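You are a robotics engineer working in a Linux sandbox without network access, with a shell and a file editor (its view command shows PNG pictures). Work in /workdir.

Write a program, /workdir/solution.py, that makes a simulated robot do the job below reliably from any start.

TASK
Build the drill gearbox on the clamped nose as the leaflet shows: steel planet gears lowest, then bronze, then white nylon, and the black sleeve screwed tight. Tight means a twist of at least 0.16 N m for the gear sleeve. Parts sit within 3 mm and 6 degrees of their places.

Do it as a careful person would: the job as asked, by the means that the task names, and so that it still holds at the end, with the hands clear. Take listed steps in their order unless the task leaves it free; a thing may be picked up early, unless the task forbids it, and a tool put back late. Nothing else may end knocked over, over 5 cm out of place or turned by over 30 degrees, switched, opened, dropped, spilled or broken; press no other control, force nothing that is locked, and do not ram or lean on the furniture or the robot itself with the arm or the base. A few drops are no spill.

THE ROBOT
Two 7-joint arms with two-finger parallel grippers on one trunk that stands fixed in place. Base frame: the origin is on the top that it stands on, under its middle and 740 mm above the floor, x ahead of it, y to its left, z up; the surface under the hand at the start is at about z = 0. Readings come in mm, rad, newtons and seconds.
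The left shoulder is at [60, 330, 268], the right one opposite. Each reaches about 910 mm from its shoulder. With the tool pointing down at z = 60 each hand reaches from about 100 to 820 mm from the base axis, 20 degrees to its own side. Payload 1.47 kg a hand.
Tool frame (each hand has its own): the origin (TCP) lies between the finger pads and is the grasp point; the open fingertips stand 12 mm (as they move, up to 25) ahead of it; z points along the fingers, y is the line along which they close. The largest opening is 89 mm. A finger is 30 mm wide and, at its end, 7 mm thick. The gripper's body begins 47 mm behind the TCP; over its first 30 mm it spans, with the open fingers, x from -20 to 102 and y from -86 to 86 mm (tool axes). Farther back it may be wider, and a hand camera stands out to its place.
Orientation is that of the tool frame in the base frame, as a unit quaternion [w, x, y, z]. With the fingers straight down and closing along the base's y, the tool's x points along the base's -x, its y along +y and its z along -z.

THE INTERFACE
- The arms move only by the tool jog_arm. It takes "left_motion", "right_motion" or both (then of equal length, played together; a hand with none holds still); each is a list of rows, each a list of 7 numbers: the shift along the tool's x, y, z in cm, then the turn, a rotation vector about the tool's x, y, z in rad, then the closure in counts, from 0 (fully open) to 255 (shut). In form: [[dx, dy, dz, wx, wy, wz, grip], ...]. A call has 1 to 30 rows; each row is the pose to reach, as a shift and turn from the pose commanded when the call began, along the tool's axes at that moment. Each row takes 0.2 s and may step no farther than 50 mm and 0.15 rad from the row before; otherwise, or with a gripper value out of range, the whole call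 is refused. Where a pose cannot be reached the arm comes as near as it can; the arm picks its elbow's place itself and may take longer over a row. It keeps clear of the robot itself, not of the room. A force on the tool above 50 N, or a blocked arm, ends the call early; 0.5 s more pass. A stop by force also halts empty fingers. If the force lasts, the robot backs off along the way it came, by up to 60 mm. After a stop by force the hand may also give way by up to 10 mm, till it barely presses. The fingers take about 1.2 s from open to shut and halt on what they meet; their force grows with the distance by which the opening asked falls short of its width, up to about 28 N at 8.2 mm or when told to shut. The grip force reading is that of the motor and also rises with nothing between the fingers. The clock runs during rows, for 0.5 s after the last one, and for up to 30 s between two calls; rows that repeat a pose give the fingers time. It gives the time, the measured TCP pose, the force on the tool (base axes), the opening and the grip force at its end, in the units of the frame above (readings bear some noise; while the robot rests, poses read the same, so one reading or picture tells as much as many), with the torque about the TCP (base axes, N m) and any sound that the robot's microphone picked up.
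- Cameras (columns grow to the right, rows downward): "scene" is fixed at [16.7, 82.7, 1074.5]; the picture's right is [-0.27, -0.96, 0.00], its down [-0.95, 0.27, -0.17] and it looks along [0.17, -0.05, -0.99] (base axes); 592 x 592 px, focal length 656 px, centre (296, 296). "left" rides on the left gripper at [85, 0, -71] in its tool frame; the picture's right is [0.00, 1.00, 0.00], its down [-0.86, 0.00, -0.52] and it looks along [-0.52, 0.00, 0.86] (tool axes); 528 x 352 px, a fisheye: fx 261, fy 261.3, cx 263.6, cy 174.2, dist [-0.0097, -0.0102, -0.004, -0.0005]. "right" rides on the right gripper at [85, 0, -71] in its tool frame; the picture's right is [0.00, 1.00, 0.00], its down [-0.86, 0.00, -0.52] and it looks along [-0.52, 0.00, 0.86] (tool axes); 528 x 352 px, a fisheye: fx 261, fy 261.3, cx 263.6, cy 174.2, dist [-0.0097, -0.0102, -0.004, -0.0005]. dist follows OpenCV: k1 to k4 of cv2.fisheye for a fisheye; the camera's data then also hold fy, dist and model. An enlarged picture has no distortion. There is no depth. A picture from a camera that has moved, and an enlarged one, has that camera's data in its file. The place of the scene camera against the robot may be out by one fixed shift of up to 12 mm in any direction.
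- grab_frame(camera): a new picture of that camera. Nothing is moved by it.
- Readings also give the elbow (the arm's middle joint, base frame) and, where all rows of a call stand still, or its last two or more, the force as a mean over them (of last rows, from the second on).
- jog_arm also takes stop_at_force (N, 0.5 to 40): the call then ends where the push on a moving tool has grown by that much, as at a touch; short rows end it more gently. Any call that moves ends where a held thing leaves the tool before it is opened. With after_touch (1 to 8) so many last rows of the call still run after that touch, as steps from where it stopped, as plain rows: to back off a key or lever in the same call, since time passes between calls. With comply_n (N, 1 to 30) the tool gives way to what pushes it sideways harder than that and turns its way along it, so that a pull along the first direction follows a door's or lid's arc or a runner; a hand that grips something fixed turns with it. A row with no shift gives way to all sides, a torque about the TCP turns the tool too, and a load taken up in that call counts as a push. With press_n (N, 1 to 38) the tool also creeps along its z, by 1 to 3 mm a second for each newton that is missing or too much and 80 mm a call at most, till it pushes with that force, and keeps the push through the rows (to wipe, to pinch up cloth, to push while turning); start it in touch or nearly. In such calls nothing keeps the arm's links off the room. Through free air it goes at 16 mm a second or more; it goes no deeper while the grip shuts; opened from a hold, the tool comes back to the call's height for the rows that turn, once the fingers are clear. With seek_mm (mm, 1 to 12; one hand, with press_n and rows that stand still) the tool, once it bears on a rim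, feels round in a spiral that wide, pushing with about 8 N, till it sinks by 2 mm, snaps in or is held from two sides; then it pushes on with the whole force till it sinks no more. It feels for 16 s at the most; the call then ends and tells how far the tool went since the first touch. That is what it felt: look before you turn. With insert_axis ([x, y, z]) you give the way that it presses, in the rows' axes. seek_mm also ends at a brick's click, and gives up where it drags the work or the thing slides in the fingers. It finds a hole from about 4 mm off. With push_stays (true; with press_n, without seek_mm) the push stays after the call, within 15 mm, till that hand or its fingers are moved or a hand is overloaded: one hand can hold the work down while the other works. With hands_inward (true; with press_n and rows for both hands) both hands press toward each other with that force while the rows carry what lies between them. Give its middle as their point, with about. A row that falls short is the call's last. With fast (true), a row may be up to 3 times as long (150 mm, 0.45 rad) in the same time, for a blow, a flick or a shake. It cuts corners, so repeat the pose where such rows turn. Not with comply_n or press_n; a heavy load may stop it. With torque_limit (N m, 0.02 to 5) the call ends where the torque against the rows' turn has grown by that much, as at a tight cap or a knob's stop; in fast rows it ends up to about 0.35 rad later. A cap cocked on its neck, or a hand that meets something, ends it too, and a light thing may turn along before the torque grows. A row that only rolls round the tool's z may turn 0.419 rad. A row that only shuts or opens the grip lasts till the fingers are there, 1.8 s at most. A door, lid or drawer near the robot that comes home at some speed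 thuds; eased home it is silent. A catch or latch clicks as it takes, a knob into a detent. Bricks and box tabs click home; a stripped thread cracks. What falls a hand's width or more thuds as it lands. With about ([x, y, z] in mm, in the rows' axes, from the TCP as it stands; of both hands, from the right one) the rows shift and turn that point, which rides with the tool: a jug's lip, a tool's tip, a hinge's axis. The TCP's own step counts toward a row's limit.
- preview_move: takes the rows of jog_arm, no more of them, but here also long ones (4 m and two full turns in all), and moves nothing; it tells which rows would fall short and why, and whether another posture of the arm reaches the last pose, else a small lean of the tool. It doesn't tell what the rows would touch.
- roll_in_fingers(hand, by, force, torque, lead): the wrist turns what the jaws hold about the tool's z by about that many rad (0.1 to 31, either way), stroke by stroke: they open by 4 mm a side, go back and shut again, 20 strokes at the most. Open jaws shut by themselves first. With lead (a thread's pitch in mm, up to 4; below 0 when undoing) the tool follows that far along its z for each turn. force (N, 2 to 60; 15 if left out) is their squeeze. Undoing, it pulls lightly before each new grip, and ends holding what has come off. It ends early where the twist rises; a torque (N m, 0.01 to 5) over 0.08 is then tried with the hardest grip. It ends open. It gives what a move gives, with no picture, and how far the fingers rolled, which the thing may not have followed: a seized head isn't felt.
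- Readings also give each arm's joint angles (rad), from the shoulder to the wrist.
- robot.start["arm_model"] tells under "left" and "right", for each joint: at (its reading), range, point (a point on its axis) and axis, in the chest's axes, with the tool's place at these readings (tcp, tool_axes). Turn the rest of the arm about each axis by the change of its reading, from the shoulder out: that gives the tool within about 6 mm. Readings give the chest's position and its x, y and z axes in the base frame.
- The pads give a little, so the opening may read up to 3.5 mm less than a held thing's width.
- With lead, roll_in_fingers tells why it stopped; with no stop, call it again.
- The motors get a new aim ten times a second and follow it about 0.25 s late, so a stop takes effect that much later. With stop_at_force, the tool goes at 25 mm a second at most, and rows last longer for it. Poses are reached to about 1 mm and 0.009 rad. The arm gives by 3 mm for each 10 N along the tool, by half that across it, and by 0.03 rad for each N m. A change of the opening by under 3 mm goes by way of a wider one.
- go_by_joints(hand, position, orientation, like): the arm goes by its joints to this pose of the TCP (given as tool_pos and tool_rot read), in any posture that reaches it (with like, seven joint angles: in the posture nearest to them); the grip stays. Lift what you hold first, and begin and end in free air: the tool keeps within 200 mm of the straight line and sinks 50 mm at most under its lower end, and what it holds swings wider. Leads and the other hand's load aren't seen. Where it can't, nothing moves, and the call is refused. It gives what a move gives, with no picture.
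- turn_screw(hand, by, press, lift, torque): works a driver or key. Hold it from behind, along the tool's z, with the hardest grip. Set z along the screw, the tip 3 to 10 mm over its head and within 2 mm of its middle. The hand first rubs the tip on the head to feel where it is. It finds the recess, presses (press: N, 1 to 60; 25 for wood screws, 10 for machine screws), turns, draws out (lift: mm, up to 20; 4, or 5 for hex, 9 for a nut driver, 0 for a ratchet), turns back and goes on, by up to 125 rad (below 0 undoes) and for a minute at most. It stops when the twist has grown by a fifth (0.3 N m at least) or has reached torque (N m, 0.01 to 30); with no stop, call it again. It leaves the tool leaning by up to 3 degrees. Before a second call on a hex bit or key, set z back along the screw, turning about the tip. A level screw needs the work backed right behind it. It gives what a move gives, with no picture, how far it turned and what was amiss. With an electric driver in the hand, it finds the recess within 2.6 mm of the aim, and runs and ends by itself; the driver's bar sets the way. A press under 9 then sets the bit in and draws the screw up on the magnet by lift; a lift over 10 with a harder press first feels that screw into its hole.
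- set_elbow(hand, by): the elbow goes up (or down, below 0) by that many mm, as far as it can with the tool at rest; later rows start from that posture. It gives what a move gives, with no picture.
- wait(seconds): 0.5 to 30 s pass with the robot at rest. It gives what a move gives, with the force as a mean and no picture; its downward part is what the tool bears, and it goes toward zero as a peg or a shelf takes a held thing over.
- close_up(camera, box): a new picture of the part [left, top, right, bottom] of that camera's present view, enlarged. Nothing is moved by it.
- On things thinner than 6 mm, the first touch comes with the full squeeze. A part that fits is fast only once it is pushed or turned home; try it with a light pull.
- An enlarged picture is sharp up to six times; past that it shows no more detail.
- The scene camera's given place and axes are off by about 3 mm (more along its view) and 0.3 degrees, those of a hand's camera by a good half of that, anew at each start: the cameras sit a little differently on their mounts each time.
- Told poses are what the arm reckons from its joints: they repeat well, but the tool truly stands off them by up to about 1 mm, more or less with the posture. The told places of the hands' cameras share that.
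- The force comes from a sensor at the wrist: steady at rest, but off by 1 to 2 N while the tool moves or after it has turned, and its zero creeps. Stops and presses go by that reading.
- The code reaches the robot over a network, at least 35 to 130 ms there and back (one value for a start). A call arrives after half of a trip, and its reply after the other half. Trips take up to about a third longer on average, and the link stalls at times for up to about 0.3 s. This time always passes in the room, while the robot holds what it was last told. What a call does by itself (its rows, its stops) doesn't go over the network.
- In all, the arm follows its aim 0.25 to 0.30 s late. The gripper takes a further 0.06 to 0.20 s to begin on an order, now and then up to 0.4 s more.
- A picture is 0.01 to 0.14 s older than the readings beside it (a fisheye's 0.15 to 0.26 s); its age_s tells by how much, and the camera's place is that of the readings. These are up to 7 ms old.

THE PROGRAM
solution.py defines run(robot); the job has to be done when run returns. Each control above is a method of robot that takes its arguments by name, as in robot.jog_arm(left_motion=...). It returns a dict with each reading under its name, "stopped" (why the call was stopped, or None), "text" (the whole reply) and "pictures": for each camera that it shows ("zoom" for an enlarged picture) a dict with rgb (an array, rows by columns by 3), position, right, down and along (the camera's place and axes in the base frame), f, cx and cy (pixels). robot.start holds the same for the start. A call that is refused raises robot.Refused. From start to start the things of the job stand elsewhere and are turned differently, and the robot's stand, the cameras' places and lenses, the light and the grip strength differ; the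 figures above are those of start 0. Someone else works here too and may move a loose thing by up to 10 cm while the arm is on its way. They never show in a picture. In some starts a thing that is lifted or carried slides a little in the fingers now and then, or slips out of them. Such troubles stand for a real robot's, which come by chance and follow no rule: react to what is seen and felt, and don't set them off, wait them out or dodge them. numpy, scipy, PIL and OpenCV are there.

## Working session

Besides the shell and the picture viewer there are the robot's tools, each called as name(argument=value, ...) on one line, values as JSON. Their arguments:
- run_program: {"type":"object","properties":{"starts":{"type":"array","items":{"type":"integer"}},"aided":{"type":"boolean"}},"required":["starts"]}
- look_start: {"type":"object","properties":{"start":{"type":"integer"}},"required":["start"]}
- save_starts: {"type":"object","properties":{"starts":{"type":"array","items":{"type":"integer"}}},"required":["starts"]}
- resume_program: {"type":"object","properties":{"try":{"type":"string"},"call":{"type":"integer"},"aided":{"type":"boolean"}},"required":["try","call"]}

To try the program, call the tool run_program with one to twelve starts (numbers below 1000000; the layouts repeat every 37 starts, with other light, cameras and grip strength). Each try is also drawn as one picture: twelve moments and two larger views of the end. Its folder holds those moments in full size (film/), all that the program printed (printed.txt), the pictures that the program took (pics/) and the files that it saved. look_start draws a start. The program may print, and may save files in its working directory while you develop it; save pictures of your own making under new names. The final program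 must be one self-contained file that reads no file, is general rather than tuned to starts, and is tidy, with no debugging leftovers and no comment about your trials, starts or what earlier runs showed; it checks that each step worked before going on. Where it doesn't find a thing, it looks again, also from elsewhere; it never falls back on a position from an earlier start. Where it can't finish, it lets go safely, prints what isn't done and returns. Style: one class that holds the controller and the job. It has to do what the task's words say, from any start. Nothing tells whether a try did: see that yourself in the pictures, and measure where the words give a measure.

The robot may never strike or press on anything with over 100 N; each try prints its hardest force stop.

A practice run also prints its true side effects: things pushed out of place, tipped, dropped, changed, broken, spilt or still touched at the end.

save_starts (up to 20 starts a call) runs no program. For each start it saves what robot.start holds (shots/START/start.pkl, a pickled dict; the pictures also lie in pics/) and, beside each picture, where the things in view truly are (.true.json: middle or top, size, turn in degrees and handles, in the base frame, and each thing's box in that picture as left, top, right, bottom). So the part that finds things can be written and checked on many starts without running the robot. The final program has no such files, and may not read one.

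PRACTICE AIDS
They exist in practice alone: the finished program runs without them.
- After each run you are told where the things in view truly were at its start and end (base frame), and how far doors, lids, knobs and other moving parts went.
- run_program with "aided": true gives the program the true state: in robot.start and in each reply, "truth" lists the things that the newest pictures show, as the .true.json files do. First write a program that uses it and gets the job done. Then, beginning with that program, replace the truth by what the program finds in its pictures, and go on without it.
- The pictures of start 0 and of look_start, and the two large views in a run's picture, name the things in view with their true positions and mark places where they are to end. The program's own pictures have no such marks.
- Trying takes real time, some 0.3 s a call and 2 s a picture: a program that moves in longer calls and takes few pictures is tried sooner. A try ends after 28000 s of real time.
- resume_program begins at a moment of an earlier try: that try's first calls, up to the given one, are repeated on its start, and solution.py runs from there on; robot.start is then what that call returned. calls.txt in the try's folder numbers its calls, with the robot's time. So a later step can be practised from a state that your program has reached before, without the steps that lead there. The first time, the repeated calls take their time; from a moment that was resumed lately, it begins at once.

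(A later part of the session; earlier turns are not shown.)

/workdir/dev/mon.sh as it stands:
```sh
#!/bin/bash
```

```bash
cd /workdir; cat src/7_planner.py
```

```text
    # ------------------------------------------------------------ planning

    def placement(self, hand, shape, in_hand, targets):
        """The best way to set a part, held so, onto one of some targets; None if there is none.

        The tool's pose in it is that with the part right home; it is let go by release above that.
        """
        upright = inverse(in_hand)
        hinge = unit(upright[:3, 1] * [1, 1, 0])
        opened = gripper(round(shape.width + LET_GO))
        choices = []
        for target, tilt in ((target, tilt) for target in targets for tilt in target.tilts):
            tools = spin(Z, compass(24)) @ spin(hinge, tilt) @ upright
            parts = tools[0] @ in_hand
            tools[:, :3, 3] += target.place - Z * lowest(parts, shape.skin)
            if tilt_of(tools[0]) < np.pi - MOST_LEAN:
                continue
            joints, reached = solve(self.arms[hand], tools)
            costs = 0.8 * (np.pi - tilt_of(tools[0])) + 0.3 * abs(tilt) + self.effort(hand, joints) + target.cost
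            costs += 0.25 * (tools[:, :2, 0] @ unit(target.place - self.nose.pose[:3, 3] * [1, 1, 0] - Z * target.place[2])[:2] + 1) * target.on_pin
            choices += [(costs[k], tools[k], joints[k], target) for k in np.flatnonzero(reached)]
        best = None
        for cost, tool, joints, target in sorted(choices, key=lambda choice: choice[0]):
            if best and cost >= best.cost:
                break
            releases = np.array(target.releases, float)
            raised = frame(np.outer(releases, Z)) @ tool
            gaps = np.minimum(self.clearance(hand, raised, opened.skin, target.skip), lowest(raised, opened.corners))
            totals = cost + target.haste * (releases - releases[0]) + 0.15 * np.maximum(2.5 - gaps, 0) + 100 * (gaps < 0.6)
            k = totals.argmin()
            above = frame(np.outer([0.5, 1], Z) * target.hover) @ tool
            if (totals[k] < (best.cost if best else 100) and self.clearance(hand, above, opened.coarse).min() > 2
                    and solve(self.arms[hand], above, joints)[1].all() and self.arm_room(hand, joints[None])[0] > 0):
                best = SimpleNamespace(cost=totals[k], tool=tool, release=releases[k], target=target)
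        return best

    def plan(self, thing, targets):
        """The best grasp of a thing with which it can be set onto one of the targets, or None.

        Either face of a gear on its edge may become its top.
        """
        poses, grasps = [thing.pose], []
        if looks(thing.shape, thing.pose)[0] is GEAR_ON_EDGE:
            poses.append(thing.pose @ frame(2 * thing.shape.middle, X * np.pi))
        for thing.pose in poses:
            grasps.append(self.best_grasp(thing, targets))
        which = np.argmin([grasp.cost if grasp else np.inf for grasp in grasps])
        thing.pose = poses[which]
        return grasps[which]

    def best_grasp(self, thing, targets):
        """The grasp of a thing that costs least together with setting it onto one of the targets, or None."""
        shape, axis = thing.shape, thing.pose[:3, 2]
        level = unit(np.cross(Z, axis) if abs(axis[2]) < 0.997 else np.cross(axis, X))
        base = thing.pose.copy()
        base[:3, :2] = np.column_stack([np.cross(level, axis), level])
        lean, side = (grid.ravel() for grid in np.meshgrid(wrap(compass(24)), [0, -6, 6, -8.5, 8.5, -11.5, 11.5]))
        pad = np.outer(side, X) + Z * (fingertip(shape.width) - shape.bite)
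        holds = frame(Z * shape.hold) @ spin(Y, lean) @ spin(X, np.pi) @ frame(-pad)
        tools = (base @ spin(Z, compass(24))[:, None] @ holds).reshape(-1, 4, 4)
        hold = np.arange(len(tools)) % len(holds)
        closed = gripper(round(shape.width))
        slant, skew, floor = np.pi - tilt_of(tools), np.abs(tools[:, 2, 1]), lowest(tools, closed.corners)
        costs = 0.6 * slant + 2 * skew + (0.004 * side ** 2 / shape.width * 14)[hold] + 0.15 * np.maximum(2.5 - floor, 0)
        order = np.flatnonzero((slant < MOST_LEAN) & (skew < 0.55) & (floor > 0.9))
        placements, choices = {}, []
        for hand in HANDS:
            joints, reached = solve(self.arms[hand], tools[order])
            totals = costs[order] + self.effort(hand, joints) + 0.8 * np.maximum(np.abs(lean[hold[order]]) - targets[0].slack, 0)
            choices += [(totals[k], hand, order[k], joints[k]) for k in np.flatnonzero(reached)]
        best = None
        for bound, hand, k, joints in sorted(choices, key=lambda choice: choice[0]):
            if best and bound >= best.cost - 0.25:
                break
            key = hand, hold[k]
            if placements.get(key, True) is None or any(self.tried(thing, tools[k], hand)):
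                continue
            grasp = self.try_grasp(hand, thing, tools[k], joints)
            if grasp is None:
                continue
            if key not in placements:
                placements[key] = self.placement(hand, shape, inverse(holds[hold[k]]), targets)
            if placements[key]:
                grasp.cost += costs[k] + self.effort(hand, joints[None])[0] + placements[key].cost
                best = grasp if best is None or grasp.cost < best.cost else best
        return best

    def tried(self, thing, tool, hand):
        """For each grasp of a thing that failed: whether this one is much the same."""
        return [hand == used and length(turn_of(inverse(failed) @ tool)) < 0.2 for used, failed in thing.failures]

    def try_grasp(self, hand, thing, tool, joints):
        """A grasp at this tool pose with the best opening and its cost, or None if something is in the way."""
        shape = thing.shape
        if self.clearance(hand, tool, gripper(round(shape.width + 5)).coarse, [thing])[0] < 0.8:
            return None
        back = 30 + fingertip(shape.width) - apply(inverse(tool) @ thing.pose, shape.skin)[:, 2].min()
        way = tool @ frame(np.outer([0, 0.15, 0.3, 0.5, 0.75, 1], -Z * back))
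        closed = gripper(round(shape.width))
        squeezed = self.clearance(hand, tool, closed.skin, [thing])[0]
        carried = apply(inverse(tool) @ thing.pose, shape.skin)
        best = None
        for gap, cost in ((4.5, 0), (2.5, 0.35)):
            opened = gripper(round(shape.width + 2 * gap))
            room = min(self.clearance(hand, way[:2], opened.skin, [thing]).min(), squeezed + 1.5,
                       self.clearance(hand, way[2:], opened.coarse, [thing]).min())
            cost += 0.12 * max(6 - room, 0) + 0.4 * max(2 - room, 0)
            if room > 0.8 and (best is None or cost < best.cost):
                best = SimpleNamespace(cost=cost, hand=hand, tool=tool, standoff=way[-1], opening=shape.width + 2 * gap)
        if best is None or distance(gripper(round(best.opening)), np.eye(4), carried).min() < 0.5:
            return None
        lifted = frame(Z * LIFT) @ way[:4]
        eye = apply(way[-1], CAMERA[:3, 3])
        unseen = np.any([hidden(*other, apply(thing.pose, shape.skin[::5]), eye, 0) for other in self.blockers(tool[:3, 3], [thing])] or [[0]], 0)
        best.cost += 2 * max(unseen.mean() - 0.25, 0)
        fits = (self.clearance(hand, lifted, carried, [thing]).min() > -1 and unseen.mean() < 0.7
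                and self.clearance(hand, lifted, closed.coarse, [thing]).min() > 0.5
                and solve(self.arms[hand], way[-1], joints)[1][0] and self.arm_room(hand, joints[None])[0] > 0)
        return best if fits else None

    # ------------------------------------------------------------ picking

    def holds(self, hand, shape):
        return -4 < self.opening(hand) - shape.width < 2.5

    def refit(self, hand, thing, reach):
        """Looks closely at a loose thing and corrects its pose. Tells whether it is there."""
        shape = thing.shape
        middle = apply(thing.pose, shape.middle)
        view = self.picture(hand, middle, shape.size + reach)
        blockers = self.blockers(middle, [thing])
        pose, support = locate(view, shape, [thing.pose], spread(reach, 1), [4, 4, 3, 0.08, 0.08, 0.3], blockers)
        resting = self.rest(view, shape, pose)
        if abs((resting - pose)[2, 3]) < 3:
            level = tilt_of(pose) < 0.05
            resting = moved(resting, [0, 0, 0], leaning(pose, frame()) * level, apply(resting, shape.middle))
            doubt = [4, 4, 0.1, 0.004, 0.004, 0.3] if level else [4, 4, 0.4, 0.05, 0.05, 0.3]
            pose, support = refine([view], looks(shape, pose)[0], resting, doubt, (0.8, 0.5, 0.3), blockers)
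        LOG('refit', thing.kind, P6(thing.pose), '->', P6(pose), '%.2f' % support)
        if support < SEEN:
            return False
        thing.pose = pose
        if thing.kind == "gear":
            self.note_shade(view, thing, pose)
        return True

    def inspect(self, grasp, thing):
        """Corrects the poses of a thing and of the loose ones that a grasp comes near. Tells whether it is there."""
        if not self.refit(grasp.hand, thing, 9):
            return False
        fingers = apply(grasp.tool, gripper(round(grasp.opening)).coarse)
        for other in self.loose():
            if other is not thing and distance(other.shape, other.pose, fingers).min() < 5:
                self.refit(grasp.hand, other, 4)
        return True

    def look_ahead(self, grasp, thing):
        """Looks round a thing from above all parts, since things may have been moved. Tells whether any was."""
        hand = gripper(round(grasp.opening))
        rise = frame(np.outer(np.linspace(0, max(self.floor + 3 - lowest(grasp.standoff, hand.corners), 0), 5), Z)) @ grasp.standoff
        free = np.cumprod(self.clearance(grasp.hand, rise[1:], hand.coarse) > 6).sum()
        self.travel(grasp.hand, rise[free], grasp.opening)
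        before = list(self.things)
        view = self.picture(grasp.hand, apply(thing.pose, thing.shape.middle), 100)
        self.strike_off([view])
        self.recognise([view], COUNTS, 0.8)
        return [*map(id, before)] != [*map(id, self.things)]

    def approach(self, thing, targets):
        """Takes a hand to a thing and looks at it. Returns a grasp from there that serves a target, or None."""
        grasp = self.plan(thing, targets)
        for visit in range(5):
            if grasp is None:
                return None
            looked = None
            try:
                if visit or not self.look_ahead(grasp, thing):
                    self.travel(grasp.hand, grasp.standoff, grasp.opening)
                    looked = grasp
            except Setback:
                thing.failures.append((grasp.hand, grasp.tool))
                raise
            if not among(thing, self.things) or looked and not self.inspect(looked, thing):
                self.forget(thing)
                raise Setback(f"the {thing.kind} isn't where it was")
            grasp = self.plan(thing, targets)
            if grasp and looked and grasp.hand == looked.hand and (visit > 2 or alike(looked.standoff, grasp.standoff, 25, 0.3)):
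                return grasp
        raise Setback(f"the {thing.kind} looks different each time")

    def pick(self, thing, grasp):
        """Grips a thing and lifts it clear."""
        hand, shape = grasp.hand, thing.shape
        self.order[hand] = closure(grasp.opening)
        if not alike(self.tool(hand), grasp.standoff, 6, 0.06):
            self.go(hand, grasp.standoff)
        above = grasp.tool @ frame(-Z * (length((grasp.standoff - grasp.tool)[:3, 3]) - 24))
        self.move(hand, above, rest=1)
        blocked = self.move(hand, grasp.tool, step=5, rest=1, stop_at_force=6)
        if not blocked or length((grasp.tool - self.tool(hand))[:3, 3]) < 1.5:
            self.grip(hand, -1)
        if self.order[hand] < 255 or not self.holds(hand, shape):
            thing.failures.append((hand, grasp.tool))
            self.grip(hand, grasp.opening)
            self.move(hand, grasp.standoff)
            raise Setback(f"the fingers didn't close on the {thing.kind}")
        thing.in_hand = inverse(self.tool(hand)) @ thing.pose
        thing.in_hand[1, 3] -= apply(thing.in_hand, Z * shape.hold)[1]
        self.forget(thing)
        self.load[hand] = thing
        lifted = moved(self.tool(hand), Z * LIFT)
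        away = moved(grasp.standoff, Z * LIFT)
        self.follow(hand, between(self.tool(hand), lifted, 6) + between(lifted, away, 15))
        self.check_load(hand)

    def forget(self, thing):
        self.traces += [thing.pose[:3, 3]] * among(thing, self.things)
        self.things = [other for other in self.things if other is not thing]

    def check_load(self, hand):
        if not self.holds(hand, self.load[hand].shape):
            raise Setback(f"the {self.load[hand].kind} slipped out")

    def measure_load(self, hand, view):
        """Corrects where the held thing sits in the fingers from a view. Returns by how far it was out."""
        thing = self.load[hand]
        shape, axes = thing.shape, view.tool[:3, :3]
        expected = view.tool @ thing.in_hand
        pivot = apply(expected, Z * shape.hold)
        near = spread(3, 0.6, axes[:, 0], axes[:, 1])
        pose, support = locate(view, shape, [expected], near, [2, 2, 0.3, 0.03, 0.06, 0.3], basis=axes)
        if support < 0.65:
            wide = np.array([across * axes[:, 1] + down * axes[:, 2] for across in (-1, 0, 1) for down in np.arange(-14, 14.1, 0.7)])
            guesses = [moved(expected, [0, 0, 0], axes[:, 1] * swing, pivot) for swing in (0, -0.1, 0.1, -0.2, 0.2, -0.35, 0.35, -0.5, 0.5)]
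            slid, better = locate(view, shape, guesses, wide, [3, 1, 5, 0.05, 0.3, 0.3], basis=axes)
            if better > support:
                pose, support = slid, better
        if support < SEEN:
            raise Setback(f"the {thing.kind} can't be made out in the fingers")
        thing.in_hand = inverse(view.tool) @ pose
        LOG('held', thing.kind, P6(thing.in_hand), '%.2f' % support)
        return pose

    # ------------------------------------------------------------ setting down

    def aim(self, hand, target):
        """Measures the held part and its seat in one picture. Returns the tool's pose with the part home."""
        thing = self.load[hand]
        shape = thing.shape
        held = self.tool(hand) @ thing.in_hand
        points = np.vstack([apply(held, shape.skin), target.landmarks])
        middle = (points.min(0) + points.max(0)) / 2
        view = self.picture(hand, middle, length(points - middle).max() * 0.9 + 4)
        held = self.measure_load(hand, view)
        self.sight(view, target.base, [(shape, held)])
        return moved(view.tool, apply(target.base.pose, target.local) - held[:3, 3], leaning(held, frame()), held[:3, 3])

    def sight(self, view, base, blockers):
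        """Corrects the pose of a seated part from a view. Tells whether it was made out."""
        gears = [thing for thing in self.things if thing.base is base and thing.kind == "gear"]
        shape, guesses = base.shape, [base.pose]
        if shape.folds == 3:
            top = plate_top(shape)
            pins = [PINS[length(apply(base.pose, PINS + Z * top) - gear.pose[:3, 3]).argmin()] for gear in gears]
            shape = make_shape([*shape.solids, *(tube(7.5, top, top + 9, hole=2.7, at=pin, edges="T") for pin in pins)])
            guesses = base.pose @ spin(Z, np.arange(-0.3, 0.31, 0.03))
        blockers = blockers + self.blockers(base.pose[:3, 3], [base, self.clamp, *gears])
        pose, support = locate(view, shape, guesses, spread(3, 0.6), [1.5, 1.5, 0.1, 0.003, 0.003, 0.3], blockers)
        LOG('sight', base.kind, P6(pose), '%.2f' % support)
        if support > SEEN:
            self.carry_along(base, moved(pose, Z * (base.pose - pose)[2, 3], leaning(pose, frame())))
        return support > SEEN

    def carry_along(self, base, pose):
        """Takes a seated part to a new pose, and the gears on its pins with it."""
        for thing in self.things:
            if thing.base is base and thing.kind == "gear":
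                thing.pose = pose @ inverse(base.pose) @ thing.pose
        base.pose = pose

    def insert(self, hand, targets):
        """Lowers the held part onto a seat till it is in far enough. Returns that target."""
        thing = self.load[hand]
        shape = thing.shape
        way = self.placement(hand, shape, thing.in_hand, targets)
        if way is None:
            raise Setback(f"the {thing.kind} can't be seated as it is held")
        target = way.target
        self.travel(hand, moved(way.tool, Z * target.hover))
        for across, along in MISSES:
            self.check_load(hand)
            home = self.aim(hand, target)
            home = moved(home, across * home[:3, 1] + along * unit(np.cross(home[:3, 1], Z)))
            poised = moved(home, Z * (shape.entry + 2.5))
            self.move(hand, poised, step=10, rest=1)
            self.move(hand, moved(home, Z * way.release), step=1.5 if shape.entry < 12 else 3, rest=1, stop_at_force=12)
            self.check_load(hand)
            height = (self.tool(hand) - home)[2, 3]
            LOG('insert', thing.kind, 'release', way.release, 'height %.2f' % height, P6(thing.in_hand))
            if height < max(shape.enough, way.release + 1):
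                return target
            self.move(hand, moved(home, Z * target.hover), step=10, rest=3)
        raise Setback(f"the {thing.kind} doesn't go in")

    def let_go(self, hand):
        """Opens the fingers a little and takes them up and away."""
        thing, self.load[hand] = self.load[hand], None
        thing.pose = self.tool(hand) @ thing.in_hand
        self.things.append(thing)
        self.grip(hand, thing.shape.width + LET_GO)
        self.move(hand, moved(self.tool(hand), Z * (25 + apply(thing.pose, thing.shape.skin)[:, 2].max()
                                                    - apply(thing.pose, Z * thing.shape.hold)[2])), step=12, rest=3)
        return thing

    def seats(self, kind, base):
        """The free seats for a kind of part on a seated one."""
        shape = SHAPES[kind]
        places = [Z * SEAT_LEVELS[kind]]
        if kind == "gear":
            top = plate_top(base.shape)
            taken = [thing.pose[:3, 3] for thing in self.things if thing.base is base]
            places = [pin + Z * top for pin in PINS if all(length(apply(base.pose, pin + Z * top) - at) > 10 for at in taken)]
        elif kind == "carrier":
            places = [Z * plate_top(base.shape)]
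        rim = apply(base.pose, base.shape.skin[base.shape.skin[:, 2] > base.shape.skin[:, 2].max() - 13])
        lowest_release = {"gear": 2.5, "carrier": 1, "spindle": 2, "washer": 2, "sleeve": 2}.get(kind, -2)
        skip = [thing for thing in self.things if thing.kind == "motor" and kind == "sleeve"]
        return [SimpleNamespace(base=base, local=place, place=apply(base.pose, place), tilts=[0], cost=0, slack=0, skip=skip,
                                on_pin=kind == "gear", landmarks=rim, hover=shape.entry + HOVER[kind],
                                releases=np.linspace(lowest_release, max(shape.enough - 0.5, lowest_release), 8), haste=0.5 / shape.enough)
                for place in places]
```

```bash
cd /workdir; cat src/8_survey.py
```

```text
    # ------------------------------------------------------------ surveying the bench

    def sweep(self, wanted, closely, bearing=None):
        """Pictures of the wanted cells of the bench: wide ones from above, or close and slanting ones."""
        radius, slant, least = (95, 0.5, 6) if closely else (190, 0, 40)
        wanted, views = wanted.copy(), []
        for spot in cover(wanted, 0.76 * radius, least):
            if (wanted & (length(BENCH - spot) < 0.76 * radius)).sum() >= least:
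                view = self.look(spot + Z * 6, radius, 400 + 60 * slant, slant, bearing=bearing)
                if view:
                    views.append(view)
                    near = wanted & (length(BENCH - spot) < 0.8 * radius)
                    wanted[near] = ~self.shows(view, BENCH[near] + Z * 6, self.things)
        return views

    def open_bench(self):
        """The cells of the bench on which a part may lie."""
        cells = (np.abs(BENCH[..., 0] - 220) < 290) & (np.abs(BENCH[..., 1]) < 576)
        cells[cells] = self.room("left", BENCH[cells] + Z * 5, self.things) > -6
        return cells

    def chart(self, views):
        """Maps of the bench from views: where it was seen, its colour against the mat's, and where it has sharp edges."""
        cells = BENCH + Z * 6
        offset, colour = np.full(cells.shape[:2], np.inf), np.zeros(cells.shape, np.float32)
        busy = np.zeros(cells.shape[:2], bool)
        for view in views:
            seen = self.shows(view, cells, [thing for thing in self.things if thing.kind != "block"])
            pixels = project(view, cells[seen])
            scale = scale_at(view, cells[seen].mean(0))
            rgb = pick_pixels(cv2.GaussianBlur(view.rgb, (0, 0), 1.5 * scale), pixels)
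            mat = rgb[rgb.argmax(1) == 1, 1]
            busy[seen] |= busy_at(view, cells[seen])
            nearer = length(cells[seen] - view.eye) < offset[seen]
            colour[seen] = np.where(nearer[:, None], rgb / (np.median(mat) if len(mat) else 110), colour[seen])
            offset[seen] = np.minimum(offset[seen], length(cells[seen] - view.eye))
        return offset < np.inf, colour, busy

    def add(self, kind, pose):
        thing = SimpleNamespace(kind=kind, shape=SHAPES[kind], pose=pose, base=None, failures=[], shades=[], moves=0)
        self.things.append(thing)
        if kind in COUNTS:
            self.sides = [min(self.sides[0], pose[1, 3] - 190), max(self.sides[1], pose[1, 3] + 190)]
        return thing

    def find_furniture(self, views):
        """Finds the mat, the leaflets and the tray by their colours. Returns the pose of the wooden block's middle."""
        seen, colour, _ = self.chart(views)
        red, green, blue = np.moveaxis(colour, -1, 0)
        self.mat = pad(hull_of_largest(pad(seen & (green > 1.04 * red) & (green > 1.04 * blue), -1)), -3)

        def votes(mask):
            return np.float32(seen * (2 * mask - 1))

        card = ndimage.binary_closing(colour.min(-1) > 1.35, iterations=4)
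        for score, pose in rectangles(votes(card), (0, 32), (-212, 212), (24, 0, 24), 0.6):
            if score > 0.35:
                self.add("leaflet", pose @ spin(Y, 0.61))
        for score, pose in rectangles(votes(red > 1.5 * green), (-88, 88), (-52, 52), (12, 12, 12), np.pi / 2)[:1]:
            if score > 0.42:
                self.add("tray", pose)
                self.mat &= (BENCH[..., 1] - pose[1, 3]) * (BENCH[self.mat, 1].mean() - pose[1, 3]) > 0
        wood = (red > 1.12 * green) & (red < 1.6 * green) & (green > 1.22 * blue) & self.mat
        return rectangles(votes(wood), (-109, 109), (-69, 69), (12, 12, 12), np.pi / 2)[0][1]

    def unexplained(self, views):
        """The cells of the mat where views show something that isn't known."""
        return ndimage.binary_opening(self.chart(views)[2], np.ones((3, 3))) & self.mat & self.open_bench()

    def patches(self, view):
        """The patches of a view that show something unknown, each as points in line with its pixels."""
        middle = along_rays(view, view.eye + np.append((np.array(view.rgb.shape[:2]) / 2 - view.centre) / view.f, 1) @ view.axes, 20)
        grid = middle + spread(1.7 * len(view.rgb) / 2 / scale_at(view, middle), 2)
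        grid = grid.reshape(round(len(grid) ** 0.5), -1, 3)
        busy = busy_at(view, grid)
        busy[busy] = self.shows(view, grid[busy], self.things, 2.5)
        busy = ndimage.binary_fill_holes(pad(pad(ndimage.binary_opening(busy, np.ones((2, 2))), 11), -10))
        busy = ndimage.binary_opening(busy, np.ones((4, 4)))
        labels, count = ndimage.label(busy)
        return [grid[labels == k + 1] for k in range(count)]

    def rest(self, view, shape, pose):
        """A pose moved along the line of sight till the shape rests on the bench or on something low."""
        points, middle = apply(pose, shape.skin), apply(pose, shape.middle)
        bottom = points[:, 2].min()
        levels = np.arange(27, -0.1, -0.5)
        shifts = along_rays(view, middle, middle[2] - bottom + levels) - middle
        feet = points[points[:, 2] < bottom + 1.5].mean(0) * [1, 1, 0] + Z * bottom + shifts
        borne = levels == 0
        for other, place in self.blockers(middle):
            if other.low and other is not shape:
                borne |= distance(other, place, feet) < 0.25
        return moved(pose, shifts[borne.argmax()])

    def sightings(self, view, kinds, ways):
        """Things of these kinds that a view may show: for each the share of its edges seen, kind, pose and view."""
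        found = []
        for patch, kind in product(self.patches(view), kinds):
            shape, blockers = SHAPES[kind], self.blockers(patch.mean(0))
            if len(patch) < shape.size ** 2 / 8:
                continue
            for poses in rests(kind)[:ways]:
                look = looks(shape, poses[0])[1]
                places = along_rays(view, patch, apply(poses[0], shape.middle)[2]) * [1, 1, 0]
                middle = places.mean(0)
                scores = np.array([scan(view, look, frame(middle) @ pose, places - middle, 1) for pose in poses])
                for _ in range(4 if kind == "gear" else 2):
                    which, where = np.unravel_index(scores.argmax(), scores.shape)
                    if scores[which, where] < 0.42:
                        break
                    scores[:, length(places - places[where]) < shape.size] = 0
                    guess = self.rest(view, shape, frame(places[where]) @ poses[which])
                    pose, support = locate(view, shape, [guess], spread(1.5, 0.7), [3, 3, 3, 0.06, 0.06, 0.3], blockers)
                    found.append(SimpleNamespace(support=support, kind=kind, pose=pose, view=view))
        return found

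    def missing(self):
        return [kind for kind, count in COUNTS.items() if sum(thing.kind == kind for thing in self.things) < count]

    def recognise(self, views, kinds, least, ways=9):
        """Adds the parts that views show with more than a least share of their edges, the surest first.
        Returns the other sightings that may be true."""
        found, doubtful = [sighting for view in views if kinds for sighting in self.sightings(view, kinds, ways)], []
        for sighting in sorted(found, key=lambda sighting: -sighting.support - SHAPES[sighting.kind].size / 150):
            sighting.pose = self.rest(sighting.view, SHAPES[sighting.kind], sighting.pose)
            if sighting.support > 0.5 and self.is_new(sighting):
                if sighting.support > least + 0.08 * (sighting.kind not in self.missing()):
                    self.add(sighting.kind, sighting.pose)
                    LOG('FOUND', sighting.kind, P6(sighting.pose), '%.2f' % sighting.support, least, sighting.view.n)
                else:
                    doubtful.append(sighting)
        return doubtful

    def is_new(self, sighting):
        """Whether a sighting is in plain view, in a place where no known thing is."""
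        shape, pose = SHAPES[sighting.kind], sighting.pose
        points = apply(pose, shape.skin)
        twin = any(other is shape and length(apply(pose - place, shape.middle)) < 11 for other, place in self.blockers(pose[:3, 3]))
        return not twin and (self.room("left", points) < -2).mean() < 0.08 and self.shows(sighting.view, points, self.things, 0).mean() > 0.45

    def confirm(self, sightings):
        """Looks from near by at doubtful sightings of missing parts, and adds what is there."""
        visited = []
        for sighting in sightings:
            middle = apply(sighting.pose, SHAPES[sighting.kind].middle)
            if len(visited) < 5 and sighting.kind in self.missing() and all(length(middle - at) > 20 for at in visited) and self.is_new(sighting):
                visited.append(middle)
                LOG('CONFIRM', sighting.kind, P6(sighting.pose), '%.2f' % sighting.support, sighting.view.n)
                view = self.look(middle, SHAPES[sighting.kind].size + 30, 230, 0.5)
                self.recognise([view] if view else [], self.missing(), 0.65)

    def strike_off(self, views):
        """Forgets the loose things in whose place a view shows a bare surface."""
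        for view, thing in product(views, self.loose()):
            points = apply(thing.pose, thing.shape.skin)
            seen = self.shows(view, points, [other for other in self.things if other is not thing], 2)
            if seen.mean() > 0.6 and busy_at(view, points[seen]).mean() < 0.1:
                LOG('GONE', thing.kind, P6(thing.pose), view.n)
                self.forget(thing)

    def note_shade(self, view, gear, pose):
        """Notes how yellow and how light a gear's flank is against the mat. Faces may glare; steel flanks mirror the mat."""
        pixels = view.rgb[::4, ::4].reshape(-1, 3)
        mat = pixels[pixels[:, 1] > 1.04 * pixels[:, [0, 2]].max(1)]
        outward = np.tile(on_circle(1, compass(90)), (3, 1))
        points = apply(pose, 7.2 * outward + np.outer(np.repeat([2.5, 4, 5.5], 90), Z))
        facing = outward @ pose[:3, :3].T @ unit(view.eye - pose[:3, 3])
        seen = (facing > 0.7 * facing.max()) & self.shows(view, points, [thing for thing in self.things if thing is not gear], 0.5)
        if seen.sum() > 20 and facing.max() > 0.25 and len(mat) > len(pixels) / 10:
            red, green, blue = np.median(pick_pixels(view.rgb, project(view, points[seen])), 0) / np.median(mat, 0) + 0.01
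            gear.shades.append([0.35 - blue / red, np.log(red) + 3 * np.log(red / green) + 0.1, facing.max() ** 2])

    def loose(self, kind=None, metal=None):
        """The loose parts, or those of a kind; of gears, those that match a metal when all are dealt out to the steps left."""
        things = [thing for thing in self.things if thing.kind in ([kind] if kind else COUNTS) and thing.base is None]
        if metal is None or not things:
            return things
        metals = [wanted for _, wanted in self.steps if wanted]
        shades = [np.array([[0, 0, 1e-3], *gear.shades]) for gear in things]
        yellow, light = np.transpose([np.average(shade[:, :2], 0, shade[:, 2]) for shade in shades])
        costs = {"steel": np.clip(light, -1.5, 1), "nylon": -np.clip(light, -1.5, 1), "bronze": -12 * yellow}
        gears, places = linear_sum_assignment(np.transpose([costs[wanted] for wanted in metals]))
        return [things[gear] for gear, place in zip(gears, places) if metals[place] == metal and costs[metal][gear] < 0.4]

    def find_nose(self, views):
        """Finds the nose, and the clamp round it. Tells whether it did."""
        found = [sighting for view in views for sighting in self.sightings(view, ["nose"], 1) if sighting.support > 0.6]
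        if not found:
            return False
        best = max(found, key=lambda sighting: sighting.support)
        self.nose = self.add("nose", frame(self.rest(best.view, SHAPES["nose"], best.pose)[:3, 3] * [1, 1, 0]))
        turned = self.nose.pose @ spin(Z, compass(72) / 2)
        self.clamp = self.add("clamp", best_match(best.view, SHAPES["clamp"], turned, spread(2, 1), 1)[0])
        self.clamp.pose[:3, 3] = self.nose.pose[:3, 3]
        return True

    def find_block(self, views, middle):
        """Finds the wooden block about the pose of its middle, which may be half a turn out."""
        shape, shifts = SHAPES["block"], spread(45, 3)
        poses = middle @ spin(Z, np.add.outer([0, np.pi], np.arange(-0.1, 0.11, 0.025)).ravel()) @ frame(Y * 40)
        views = [view for view in views if in_picture(view, project(view, apply(poses[0], shape.skin))).mean() > 0.3]
        scores = np.array([sum(scan(view, shape, pose, shifts, 2) for view in views) for pose in poses])
        which, where = np.unravel_index(scores.argmax(), scores.shape)
        pose, support = refine(views, shape, moved(poses[which], shifts[where]), [4, 4, 0.1, 0.001, 0.001, 0.05], (5, 3, 2.5))
        LOG('FOUND block', P6(pose), '%.2f' % support)
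        self.add("block", pose)

    def examine(self, views):
        """Adds the missing parts that close views show, and notes the gears' shades."""
        self.recognise(views, self.missing(), 0.85, 1)
        self.confirm(self.recognise(views, self.missing(), 0.77))
        for view, gear in product(views, self.loose("gear")):
            if in_picture(view, project(view, gear.pose[:3, 3]), 30):
                pose, support = locate(view, gear.shape, [gear.pose], spread(4, 1), [3, 3, 1, 0.02, 0.02, 0.3], self.blockers(gear.pose[:3, 3], [gear]))
                if support > 0.55:
                    self.note_shade(view, gear, pose)

    def survey(self):
        """Finds the furniture, the nose and the parts, and brings both arms' cameras to agree."""
        for hand in sorted(HANDS, key=lambda hand: self.way_to(hand, parking(self.arms[hand])) is None):
            self.park(hand)
        views = self.sweep(self.open_bench(), False)
        block = self.find_furniture(views)
        if not self.find_nose(views):
            views += self.sweep(self.open_bench(), False, 0)
            if not self.find_nose(views):
                raise Setback("the nose isn't to be seen")
        self.floor, self.sides = ABOVE_PARTS, [self.nose.pose[1, 3] - 330, self.nose.pose[1, 3] + 330]
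        shifts = {hand: self.calibrate(hand) for hand in sorted(HANDS, key=lambda hand: hand not in self.working)}
        common = np.mean(list(shifts.values()), 0)
        self.nose.pose, self.clamp.pose = moved(self.nose.pose, common), moved(self.clamp.pose, common)
        for hand in HANDS:
            self.offset[hand] = shifts[hand] - common
            self.commanded[hand] = moved(self.commanded[hand], -self.offset[hand])
        closer = self.sweep(self.unexplained(views), True)
        self.find_block(views + closer, block)
        self.examine(closer)
        if self.missing():
            self.look_again(views + self.sweep(self.open_bench() & self.mat & ~self.chart(views)[0], False))

    def look_again(self, views):
        """Looks closely, from a new side, at what wide views leave unexplained."""
        self.bearing += 2.4
        self.strike_off(views)
        self.examine(self.sweep(self.unexplained(views), True, self.bearing))

    def search(self, kind, metal):
        """Looks for missing parts of a kind: about the places where things last were, then all over the mat."""
        near = np.any([length(BENCH - place * [1, 1, 0]) < 135 for place in self.traces[-3:]] or [~self.mat], 0)
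        for cells in (near, self.mat):
            if kind in self.missing() or not self.loose(kind, metal):
                self.look_again(self.sweep(cells & self.mat & self.open_bench(), False))
```

```bash
cd /workdir; cat src/9_job.py; cat dev/trace.py dev/full.py build.sh; cat dev/mon.sh; ps aux | head -20
```

```text
    def spots(self, thing, tilts):
        """For each arm, the freest place on the mat to set a thing down, at one of some tilts."""
        taken = ~self.mat
        for level in (5, 30):
            taken |= self.room("left", BENCH + Z * level, [thing]) < 1
        free = np.minimum(ndimage.distance_transform_edt(~taken) * CELL, 100)
        free -= np.maximum(np.abs(BENCH[..., 1] - np.mean(self.sides)) + 150 - np.ptp(self.sides) / 2, 0)
        free -= 0.05 * length(BENCH - self.nose.pose[:3, 3]) + np.maximum(60 - length(BENCH - thing.pose[:3, 3]), 0)
        targets = []
        for arm in self.arms.values():
            merit = free - 0.3 * np.maximum(np.abs(length(BENCH - arm.points[0] * [1, 1, 0]) - 330) - 70, 0)
            targets.append(SimpleNamespace(place=BENCH.reshape(-1, 3)[merit.argmax()], tilts=sorted({*tilts, *np.negative(tilts)}),
                                           cost=(100 - merit.max()) / 100, slack=max(tilts), skip=[thing], on_pin=False,
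                                           hover=30, releases=[0, 2, 4, 7], haste=0.1))
        return targets

    def put_down(self, hand, targets):
        """Sets the held thing down on the mat. Where it is left to tip over, it has to be found again."""
        thing = self.load[hand]
        way = self.placement(hand, thing.shape, thing.in_hand, targets)
        if way is None:
            raise Setback(f"there is no place to set the {thing.kind} down")
        self.travel(hand, moved(way.tool, Z * way.target.hover))
        self.check_load(hand)
        self.move(hand, moved(way.tool, Z * (way.release or -2)), step=3, rest=1, stop_at_force=4)
        self.let_go(hand)
        thing.failures, thing.moves = [], thing.moves + 1
        if min(abs(tilt_of(thing.pose) - tilt_of(poses[0])) for poses in rests(thing.kind)) > 0.15:
            self.forget(thing)

    def set_aside(self, thing):
        """Moves a thing to a free place, nearer to upright if that can be done. Tells whether it could be gripped."""
        lying = [(tilt,) for tilt, _ in RESTS.get(thing.kind, [])[1:2] if tilt_of(thing.pose) > 2 > tilt > 1]
        for tilts in (TIPS_UPRIGHT.get(thing.kind, (0,)), *lying, (tilt_of(thing.pose),)):
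            targets = self.spots(thing, tilts)
            grasp = self.approach(thing, targets)
            if grasp:
                self.pick(thing, grasp)
                self.put_down(grasp.hand, targets)
                return True
        return False

    def make_way(self, thing):
        """Moves a thing that can't be gripped for its seat, or else the nearest loose thing that can be moved."""
        points = apply(thing.pose, thing.shape.skin)
        gaps = [(distance(other.shape, other.pose, points).min(), other) for other in self.loose()
                if other is not thing and other.kind != "washer"]
        near = [other for gap, other in sorted(gaps, key=lambda pair: pair[0] - pair[1].shape.size) if gap < 60]
        if not any(self.set_aside(other) for other in [thing, *near]):
            if not thing.failures:
                raise Setback(f"the {thing.kind} can't be reached")
            thing.failures = []

    # ------------------------------------------------------------ the job

    def seated(self, hand, thing, target):
        """Looks whether a part that was let go sits in its seat, and notes where it is."""
        shape = WASHER_HOLE if thing.kind == "washer" else thing.shape
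        seat = frame(apply(target.base.pose, target.local) + Z * THREAD * (thing.kind == "sleeve"))
        points = np.vstack([apply(seat, thing.shape.skin), target.landmarks])
        middle = (points.min(0) + points.max(0)) / 2
        view = self.picture(hand, middle, length(points - middle).max() + 4)
        blockers = self.blockers(seat[:3, 3], [thing, self.clamp])
        pose, support = locate(view, shape, [seat], spread(4, 0.7), [3, 3, 0.1, 0.02, 0.02, 0.3], blockers)
        if thing.kind == "gear":
            thing.pose, thing.base = seat, target.base
            self.sight(view, target.base, [])
            seat, thing.base = frame(apply(target.base.pose, target.local)), None
        LOG('VERIFY', thing.kind, P6(pose), 'seat', P6(seat), 'off %.2f' % length(apply(pose - seat, shape.middle)), '%.2f' % support)
        sits = support > SEEN and length(apply(pose - seat, shape.middle)) < 1.5 and tilt_of(pose) < 0.07
        if not sits:
            higher = frame(np.outer(np.arange(0, shape.entry + 6, 2), Z)) @ seat
            pose, _ = best_match(view, looks(shape, seat)[1], higher, spread(3, 1), 0.7, [*blockers, (view.hand, view.tool)])
            pose, support = locate(view, shape, [pose], spread(12, 1), [3, 3, 3, 0.15, 0.15, 0.3], blockers)
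            sits = support > SEEN and length(apply(pose - seat, shape.middle)) < 2 and tilt_of(pose) < 0.07
            LOG('NOT SEATED?', P6(pose), '%.2f' % support, sits)
        thing.pose = pose
        if sits:
            thing.pose, thing.base = moved(pose, Z * (seat - pose)[2, 3], leaning(pose, frame())), target.base
        elif support < SEEN:
            self.forget(thing)
        return sits

    def base_for(self, kind):
        """The seated part that the next one goes onto."""
        stack = [self.nose, *(thing for thing in self.things if thing.base is not None)]
        under = {"gear": ("spindle", "carrier"), "carrier": ("spindle", "carrier"), "washer": ("ring",), "motor": ("ring",)}
        return [thing for thing in stack if thing.kind in under.get(kind, ("nose",))][-1]

    def fit(self, kind, metal):
        """One try at seating a part. Tells whether it sits."""
        self.search(kind, metal)
        seats = self.seats(kind, self.base_for(kind))
        things = sorted(self.loose(kind, metal), key=lambda thing: tilt_of(thing.pose).round(1) + len(thing.failures) - thing.pose[2, 3] / 10)
        if not things:
            raise Setback(f"no {kind} is to be found")
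        for thing in things:
            grasp = self.approach(thing, seats)
            if not among(thing, self.loose(kind, metal)):
                return False
            if grasp:
                self.pick(thing, grasp)
                target = self.insert(grasp.hand, seats)
                self.let_go(grasp.hand)
                return self.seated(grasp.hand, thing, target)
        self.make_way(things[0])
        return False

    def recover(self):
        """Frees the hands after a setback: what is still held goes down on the mat, what fell has to be found."""
        for hand, thing in self.load.items():
            if thing and self.holds(hand, thing.shape):
                self.put_down(hand, self.spots(thing, (0, tilt_of(thing.pose))))
            elif thing:
                self.load[hand] = None
                self.traces.append((self.traces[-1] + self.tool(hand)[:3, 3]) / 2)
                self.traces.append(self.tool(hand)[:3, 3])

    def persist(self, action, *arguments):
        """Repeats an action till it tells that it is done."""
        for _ in range(12):
            try:
                self.recover()
                if action(*arguments):
                    return
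            except Setback as setback:
                print(f"Trying again: {setback}.")
                LOG('SETBACK', setback)
        raise Setback("too many tries failed")

    def tighten(self):
        """One try at screwing the sleeve down. Tells whether it is tight."""
        sleeve, motor = (next(thing for thing in self.things if thing.kind == kind) for kind in ("sleeve", "motor"))
        shape = sleeve.shape
        level = sleeve.pose[2, 3] + shape.solids[1].top + fingertip(shape.width) - 7
        tools = frame([*sleeve.pose[:2, 3], level]) @ spin(Z, compass(24)) @ spin(X, np.pi)
        choices = []
        for hand in HANDS:
            joints, reached = solve(self.arms[hand], tools)
            costs = self.effort(hand, joints) + np.abs(joints[:, 6] + 0.8) + np.abs(joints[:, 3] - 2.2)
            choices += [(costs[k], hand, k) for k in np.flatnonzero(reached)]
        _, hand, k = min(choices)
        self.travel(hand, moved(tools[k], Z * 30), shape.width + 10)
        view = self.picture(hand, apply(sleeve.pose, shape.middle), shape.size + 6)
        pose, support = locate(view, shape, [sleeve.pose], spread(3, 0.7), [2, 2, 0.1, 0.01, 0.01, 0.3], [(motor.shape, motor.pose)])
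        goal = moved(tools[k], (pose - sleeve.pose)[:3, 3] * [1, 1, 0] * (support > SEEN))
        if self.move(hand, goal, step=5, stop_at_force=8):
            self.move(hand, moved(goal, Z * 30))
            raise Setback("the fingers don't pass over the sleeve")
        rolled, tight = 0, False
        while rolled < 45 and not tight:
            reply = self.call("roll_in_fingers", hand=hand, by=24, force=15, torque=TIGHT, lead=1.5)
            LOG(reply["text"].split("chest axes")[1].split("\n")[1:])
            rolled += 24
            tight = "rose to the torque" in reply["text"]
        self.commanded[hand] = self.tool(hand)
        self.grip(hand, shape.width + 14)
        self.move(hand, moved(self.tool(hand), Z * 45), step=15, rest=3)
        view = self.picture(hand, apply(sleeve.pose, shape.middle), shape.size + 6)
        home = moved(sleeve.pose, Z * (self.seats("sleeve", self.nose)[0].place - sleeve.pose[:3, 3])[2])
        pose, support = locate(view, shape, [home], spread(3, 0.7), [0.3, 0.3, 4, 0.01, 0.01, 0.3], [(motor.shape, motor.pose)])
        LOG('TIGHT', tight, P6(pose), '%.2f' % support)
        return tight and (support < SEEN or (pose - home)[2, 3] < 2)

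    def withdraw(self, hand):
        """Parks a hand. What it still holds is first lowered till it rests, and let go."""
        if self.load[hand]:
            self.move(hand, moved(self.tool(hand), -Z * self.tool(hand)[2, 3]), step=4, stop_at_force=4)
            self.let_go(hand)
        self.park(hand)

    def build(self):
        """Does the job, or as much of it as can be done, and leaves the hands empty and clear."""
        try:
            self.survey()
            while self.steps:
                self.persist(self.fit, *self.steps[0])
                self.steps.pop(0)
            self.persist(self.tighten)
            print("The gearbox is built and its sleeve is tight.")
        except Setback as setback:
            left = [" ".join(filter(None, step[::-1])) for step in self.steps] + ["tightening the sleeve"]
            print(f"Not done ({setback}): {', '.join(left)}.")
        for action in (self.recover, *(partial(self.withdraw, hand) for hand in HANDS)):
            try:
                action()
            except Setback as setback:
                print(f"The hands aren't clear: {setback}.")


def run(robot):
    GearboxBuilder(robot).build()

# ================= development tracing (not part of the final program)
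import time as _time, pickle as _pickle
np.set_printoptions(precision=2, suppress=True, linewidth=200)
_log = None
def LOG(*a):
    global _log
    if _log is None: _log = open('log.txt', 'w'); print('WALL', _time.strftime('%T'), file=_log)
    print(*a, file=_log); _log.flush()
def P6(T):
    if T is None: return 'None'
    return '[%.1f %.1f %.1f|tilt %.1f yaw %.0f]' % (*T[:3, 3], np.degrees(tilt_of(T)), np.degrees(np.arctan2(T[1, 0], T[0, 0])))
_call = GearboxBuilder.call
_T0 = _time.time(); _N = [0]; _spent = {}
def _traced(self, control, **k):
    t = _time.time(); r = _call(self, control, **k); _N[0] += 1; dt = _time.time() - t
    _spent[control] = _spent.get(control, 0) + dt
    if 'truth' in r: self.truth = r['truth']
    if control in ('close_up', 'grab_frame'): return r
    h = k.get('hand') or ('left' if 'left_motion' in k else 'right')
    extra = [l for l in r['text'].split('\n') if not l.startswith(('left_', 'right_', 'clock', 'chest')) and 'joints allow' not in l]
    extra = [l.replace('the force on the tool changed by as much as was asked', 'TOUCH').replace('(right hand)', '').replace('(left hand)', '') for l in extra]
    rr = self.readings
    LOG('  #%d %s %s n%d %.1fs' % (_N[0], control[:4], h[0], len(k.get(h + '_motion', [])), dt), P6(self.tool(h) @ spin(X, np.pi)), 'F', rr[h + '_wrist_force'], 'Tz', rr[h + '_wrist_torque'][2], 'w', rr[h + '_gripper_width'], rr[h + '_finger_force'], 'q3 %.2f' % rr[h + '_joint angles'][2], extra or '')
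    return r
GearboxBuilder.call = _traced
_picture = GearboxBuilder.picture
def _saved(self, hand, point, radius):
    v = _picture(self, hand, point, radius); v.n = _N[0]
    _pickle.dump(dict(eye=v.eye, axes=v.axes, f=v.f, centre=v.centre, tool=v.tool, width=self.opening(hand), hand=hand, links=v.links, point=point, truth=getattr(self, 'truth', None)), open('v%03d.pkl' % _N[0], 'wb'))
    return v
GearboxBuilder.picture = _saved
KIND = {'output spindle': 'spindle', 'planet carrier': 'carrier', 'ring gear': 'ring', 'thrust washer': 'washer', 'drill motor': 'motor', 'gear sleeve': 'sleeve'}


def dump(b, name):
    _pickle.dump({k: v for k, v in b.__dict__.items() if k not in ('robot', 'readings', 'arms', 'truth')} | {'readings': {k: v for k, v in b.readings.items() if k.startswith(('left_', 'right_', 'clock'))}}, open(name + '.pkl', 'wb')); LOG('DUMP', name, _N[0])
_persist = GearboxBuilder.persist
def _persisting(self, action, *a):
    dump(self, 's%02d' % (16 - len(self.steps))); t = _time.time(); LOG('STEP', a, [np.average(np.array(g.shades)[:, :2], 0, np.array(g.shades)[:, 2]).round(2).tolist() if g.shades else None for g in self.loose('gear')] if len(self.steps) == 15 else '')
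    try: return _persist(self, action, *a)
    finally: LOG('took %.0f total %.0f clock %.0f' % (_time.time() - t, _time.time() - _T0, self.readings['clock']), {k: round(v) for k, v in _spent.items()})
GearboxBuilder.persist = _persisting
_examine = GearboxBuilder.examine
def _examining(self, *a, **k):
    _examine(self, *a, **k)
    LOG('MISSING', self.missing(), 'total %.0f' % (_time.time() - _T0), 'mount', *self.mount.values(), 'offset', self.offset['left'])
GearboxBuilder.examine = _examining
_plan = GearboxBuilder.plan
def _planning(self, thing, targets, *a):
    t = _time.time(); g = _plan(self, thing, targets, *a)
    LOG('plan', thing.kind, P6(thing.pose), '%.1fs' % (_time.time() - t), g and (g.hand, 'cost %.2f' % g.cost, P6(g.tool @ spin(X, np.pi)), g.opening))
    return g
GearboxBuilder.plan = _planning
def restore(b, path):
    d = _pickle.load(open(path, 'rb')); d.pop('readings', 0); b.__dict__.update(d)
    for t in b.things + [t for t in b.load.values() if t]: t.shape = SHAPES.get(t.kind, t.shape)
def resumed(robot, path):
    first = _pickle.load(open('/workdir/shots/%d/start.pkl' % (int(path.split('start')[1].split('/')[0]) % 37), 'rb'))
    now = robot.wait(seconds=0.5)
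    robot.start = {**first, **{k: v for k, v in now.items() if k.startswith(('left_', 'right_', 'clock'))}}
    b = GearboxBuilder(robot); restore(b, '/workdir/runs/' + path + '.pkl'); b.survey = lambda: None
    return b
#!/bin/bash
cd /workdir; cat src/[0-9]*.py > core.py; cat core.py ${1:+dev/trace.py} $1 > solution.py; python3 -c "import ast;ast.parse(open('solution.py').read())"; wc -l solution.py
#!/bin/bash
USER       PID %CPU %MEM    VSZ   RSS TTY      STAT START   TIME COMMAND
root         1  0.2  0.3  65988 13580 ?        S<Ll Dec22   0:53 /process_api --firecracker-init --addr 0.0.0.0:2024 --max-ws-buffer-size 32768 --block-local-connections --log-vsock-port 5002 --control-vsock-port 5001 --listen-vsock-port 2024 --tcp-readiness-only --auth-required
root         2  0.0  0.0      0     0 ?        S    Dec22   0:00 [kthreadd]
root         3  0.0  0.0      0     0 ?        S    Dec22   0:00 [pool_workqueue_release]
root         4  0.0  0.0      0     0 ?        I<   Dec22   0:00 [kworker/R-rcu_gp]
root         5  0.0  0.0      0     0 ?        I<   Dec22   0:00 [kworker/R-sync_wq]
root         6  0.0  0.0      0     0 ?        I<   Dec22   0:00 [kworker/R-kvfree_rcu_reclaim]
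root         7  0.0  0.0      0     0 ?        I<   Dec22   0:00 [kworker/R-slub_flushwq]
root         8  0.0  0.0      0     0 ?        I<   Dec22   0:00 [kworker/R-netns]
root        10  0.0  0.0      0     0 ?        I<   Dec22   0:00 [kworker/0:0H-kblockd]
root        13  0.0  0.0      0     0 ?        I<   Dec22   0:00 [kworker/R-mm_percpu_wq]
root        14  0.0  0.0      0     0 ?        S    Dec22   0:00 [ksoftirqd/0]
root        15  0.0  0.0      0     0 ?        I    Dec22   0:01 [rcu_preempt]
root        16  0.0  0.0      0     0 ?        S    Dec22   0:00 [rcu_exp_par_gp_kthread_worker/0]
root        17  0.0  0.0      0     0 ?        S    Dec22   0:00 [rcu_exp_gp_kthread_worker]
root        18  0.0  0.0      0     0 ?        S    Dec22   0:00 [migration/0]
root        19  0.0  0.0      0     0 ?        I<   Dec22   0:00 [kworker/R-vmap_drain]
root        20  0.0  0.0      0     0 ?        I<   Dec22   0:00 [kworker/R-vmap_drain_helpers]
root        21  0.0  0.0      0     0 ?        S    Dec22   0:00 [cpuhp/0]
root        22  0.0  0.0      0     0 ?        S    Dec22   0:00 [cpuhp/1]
```

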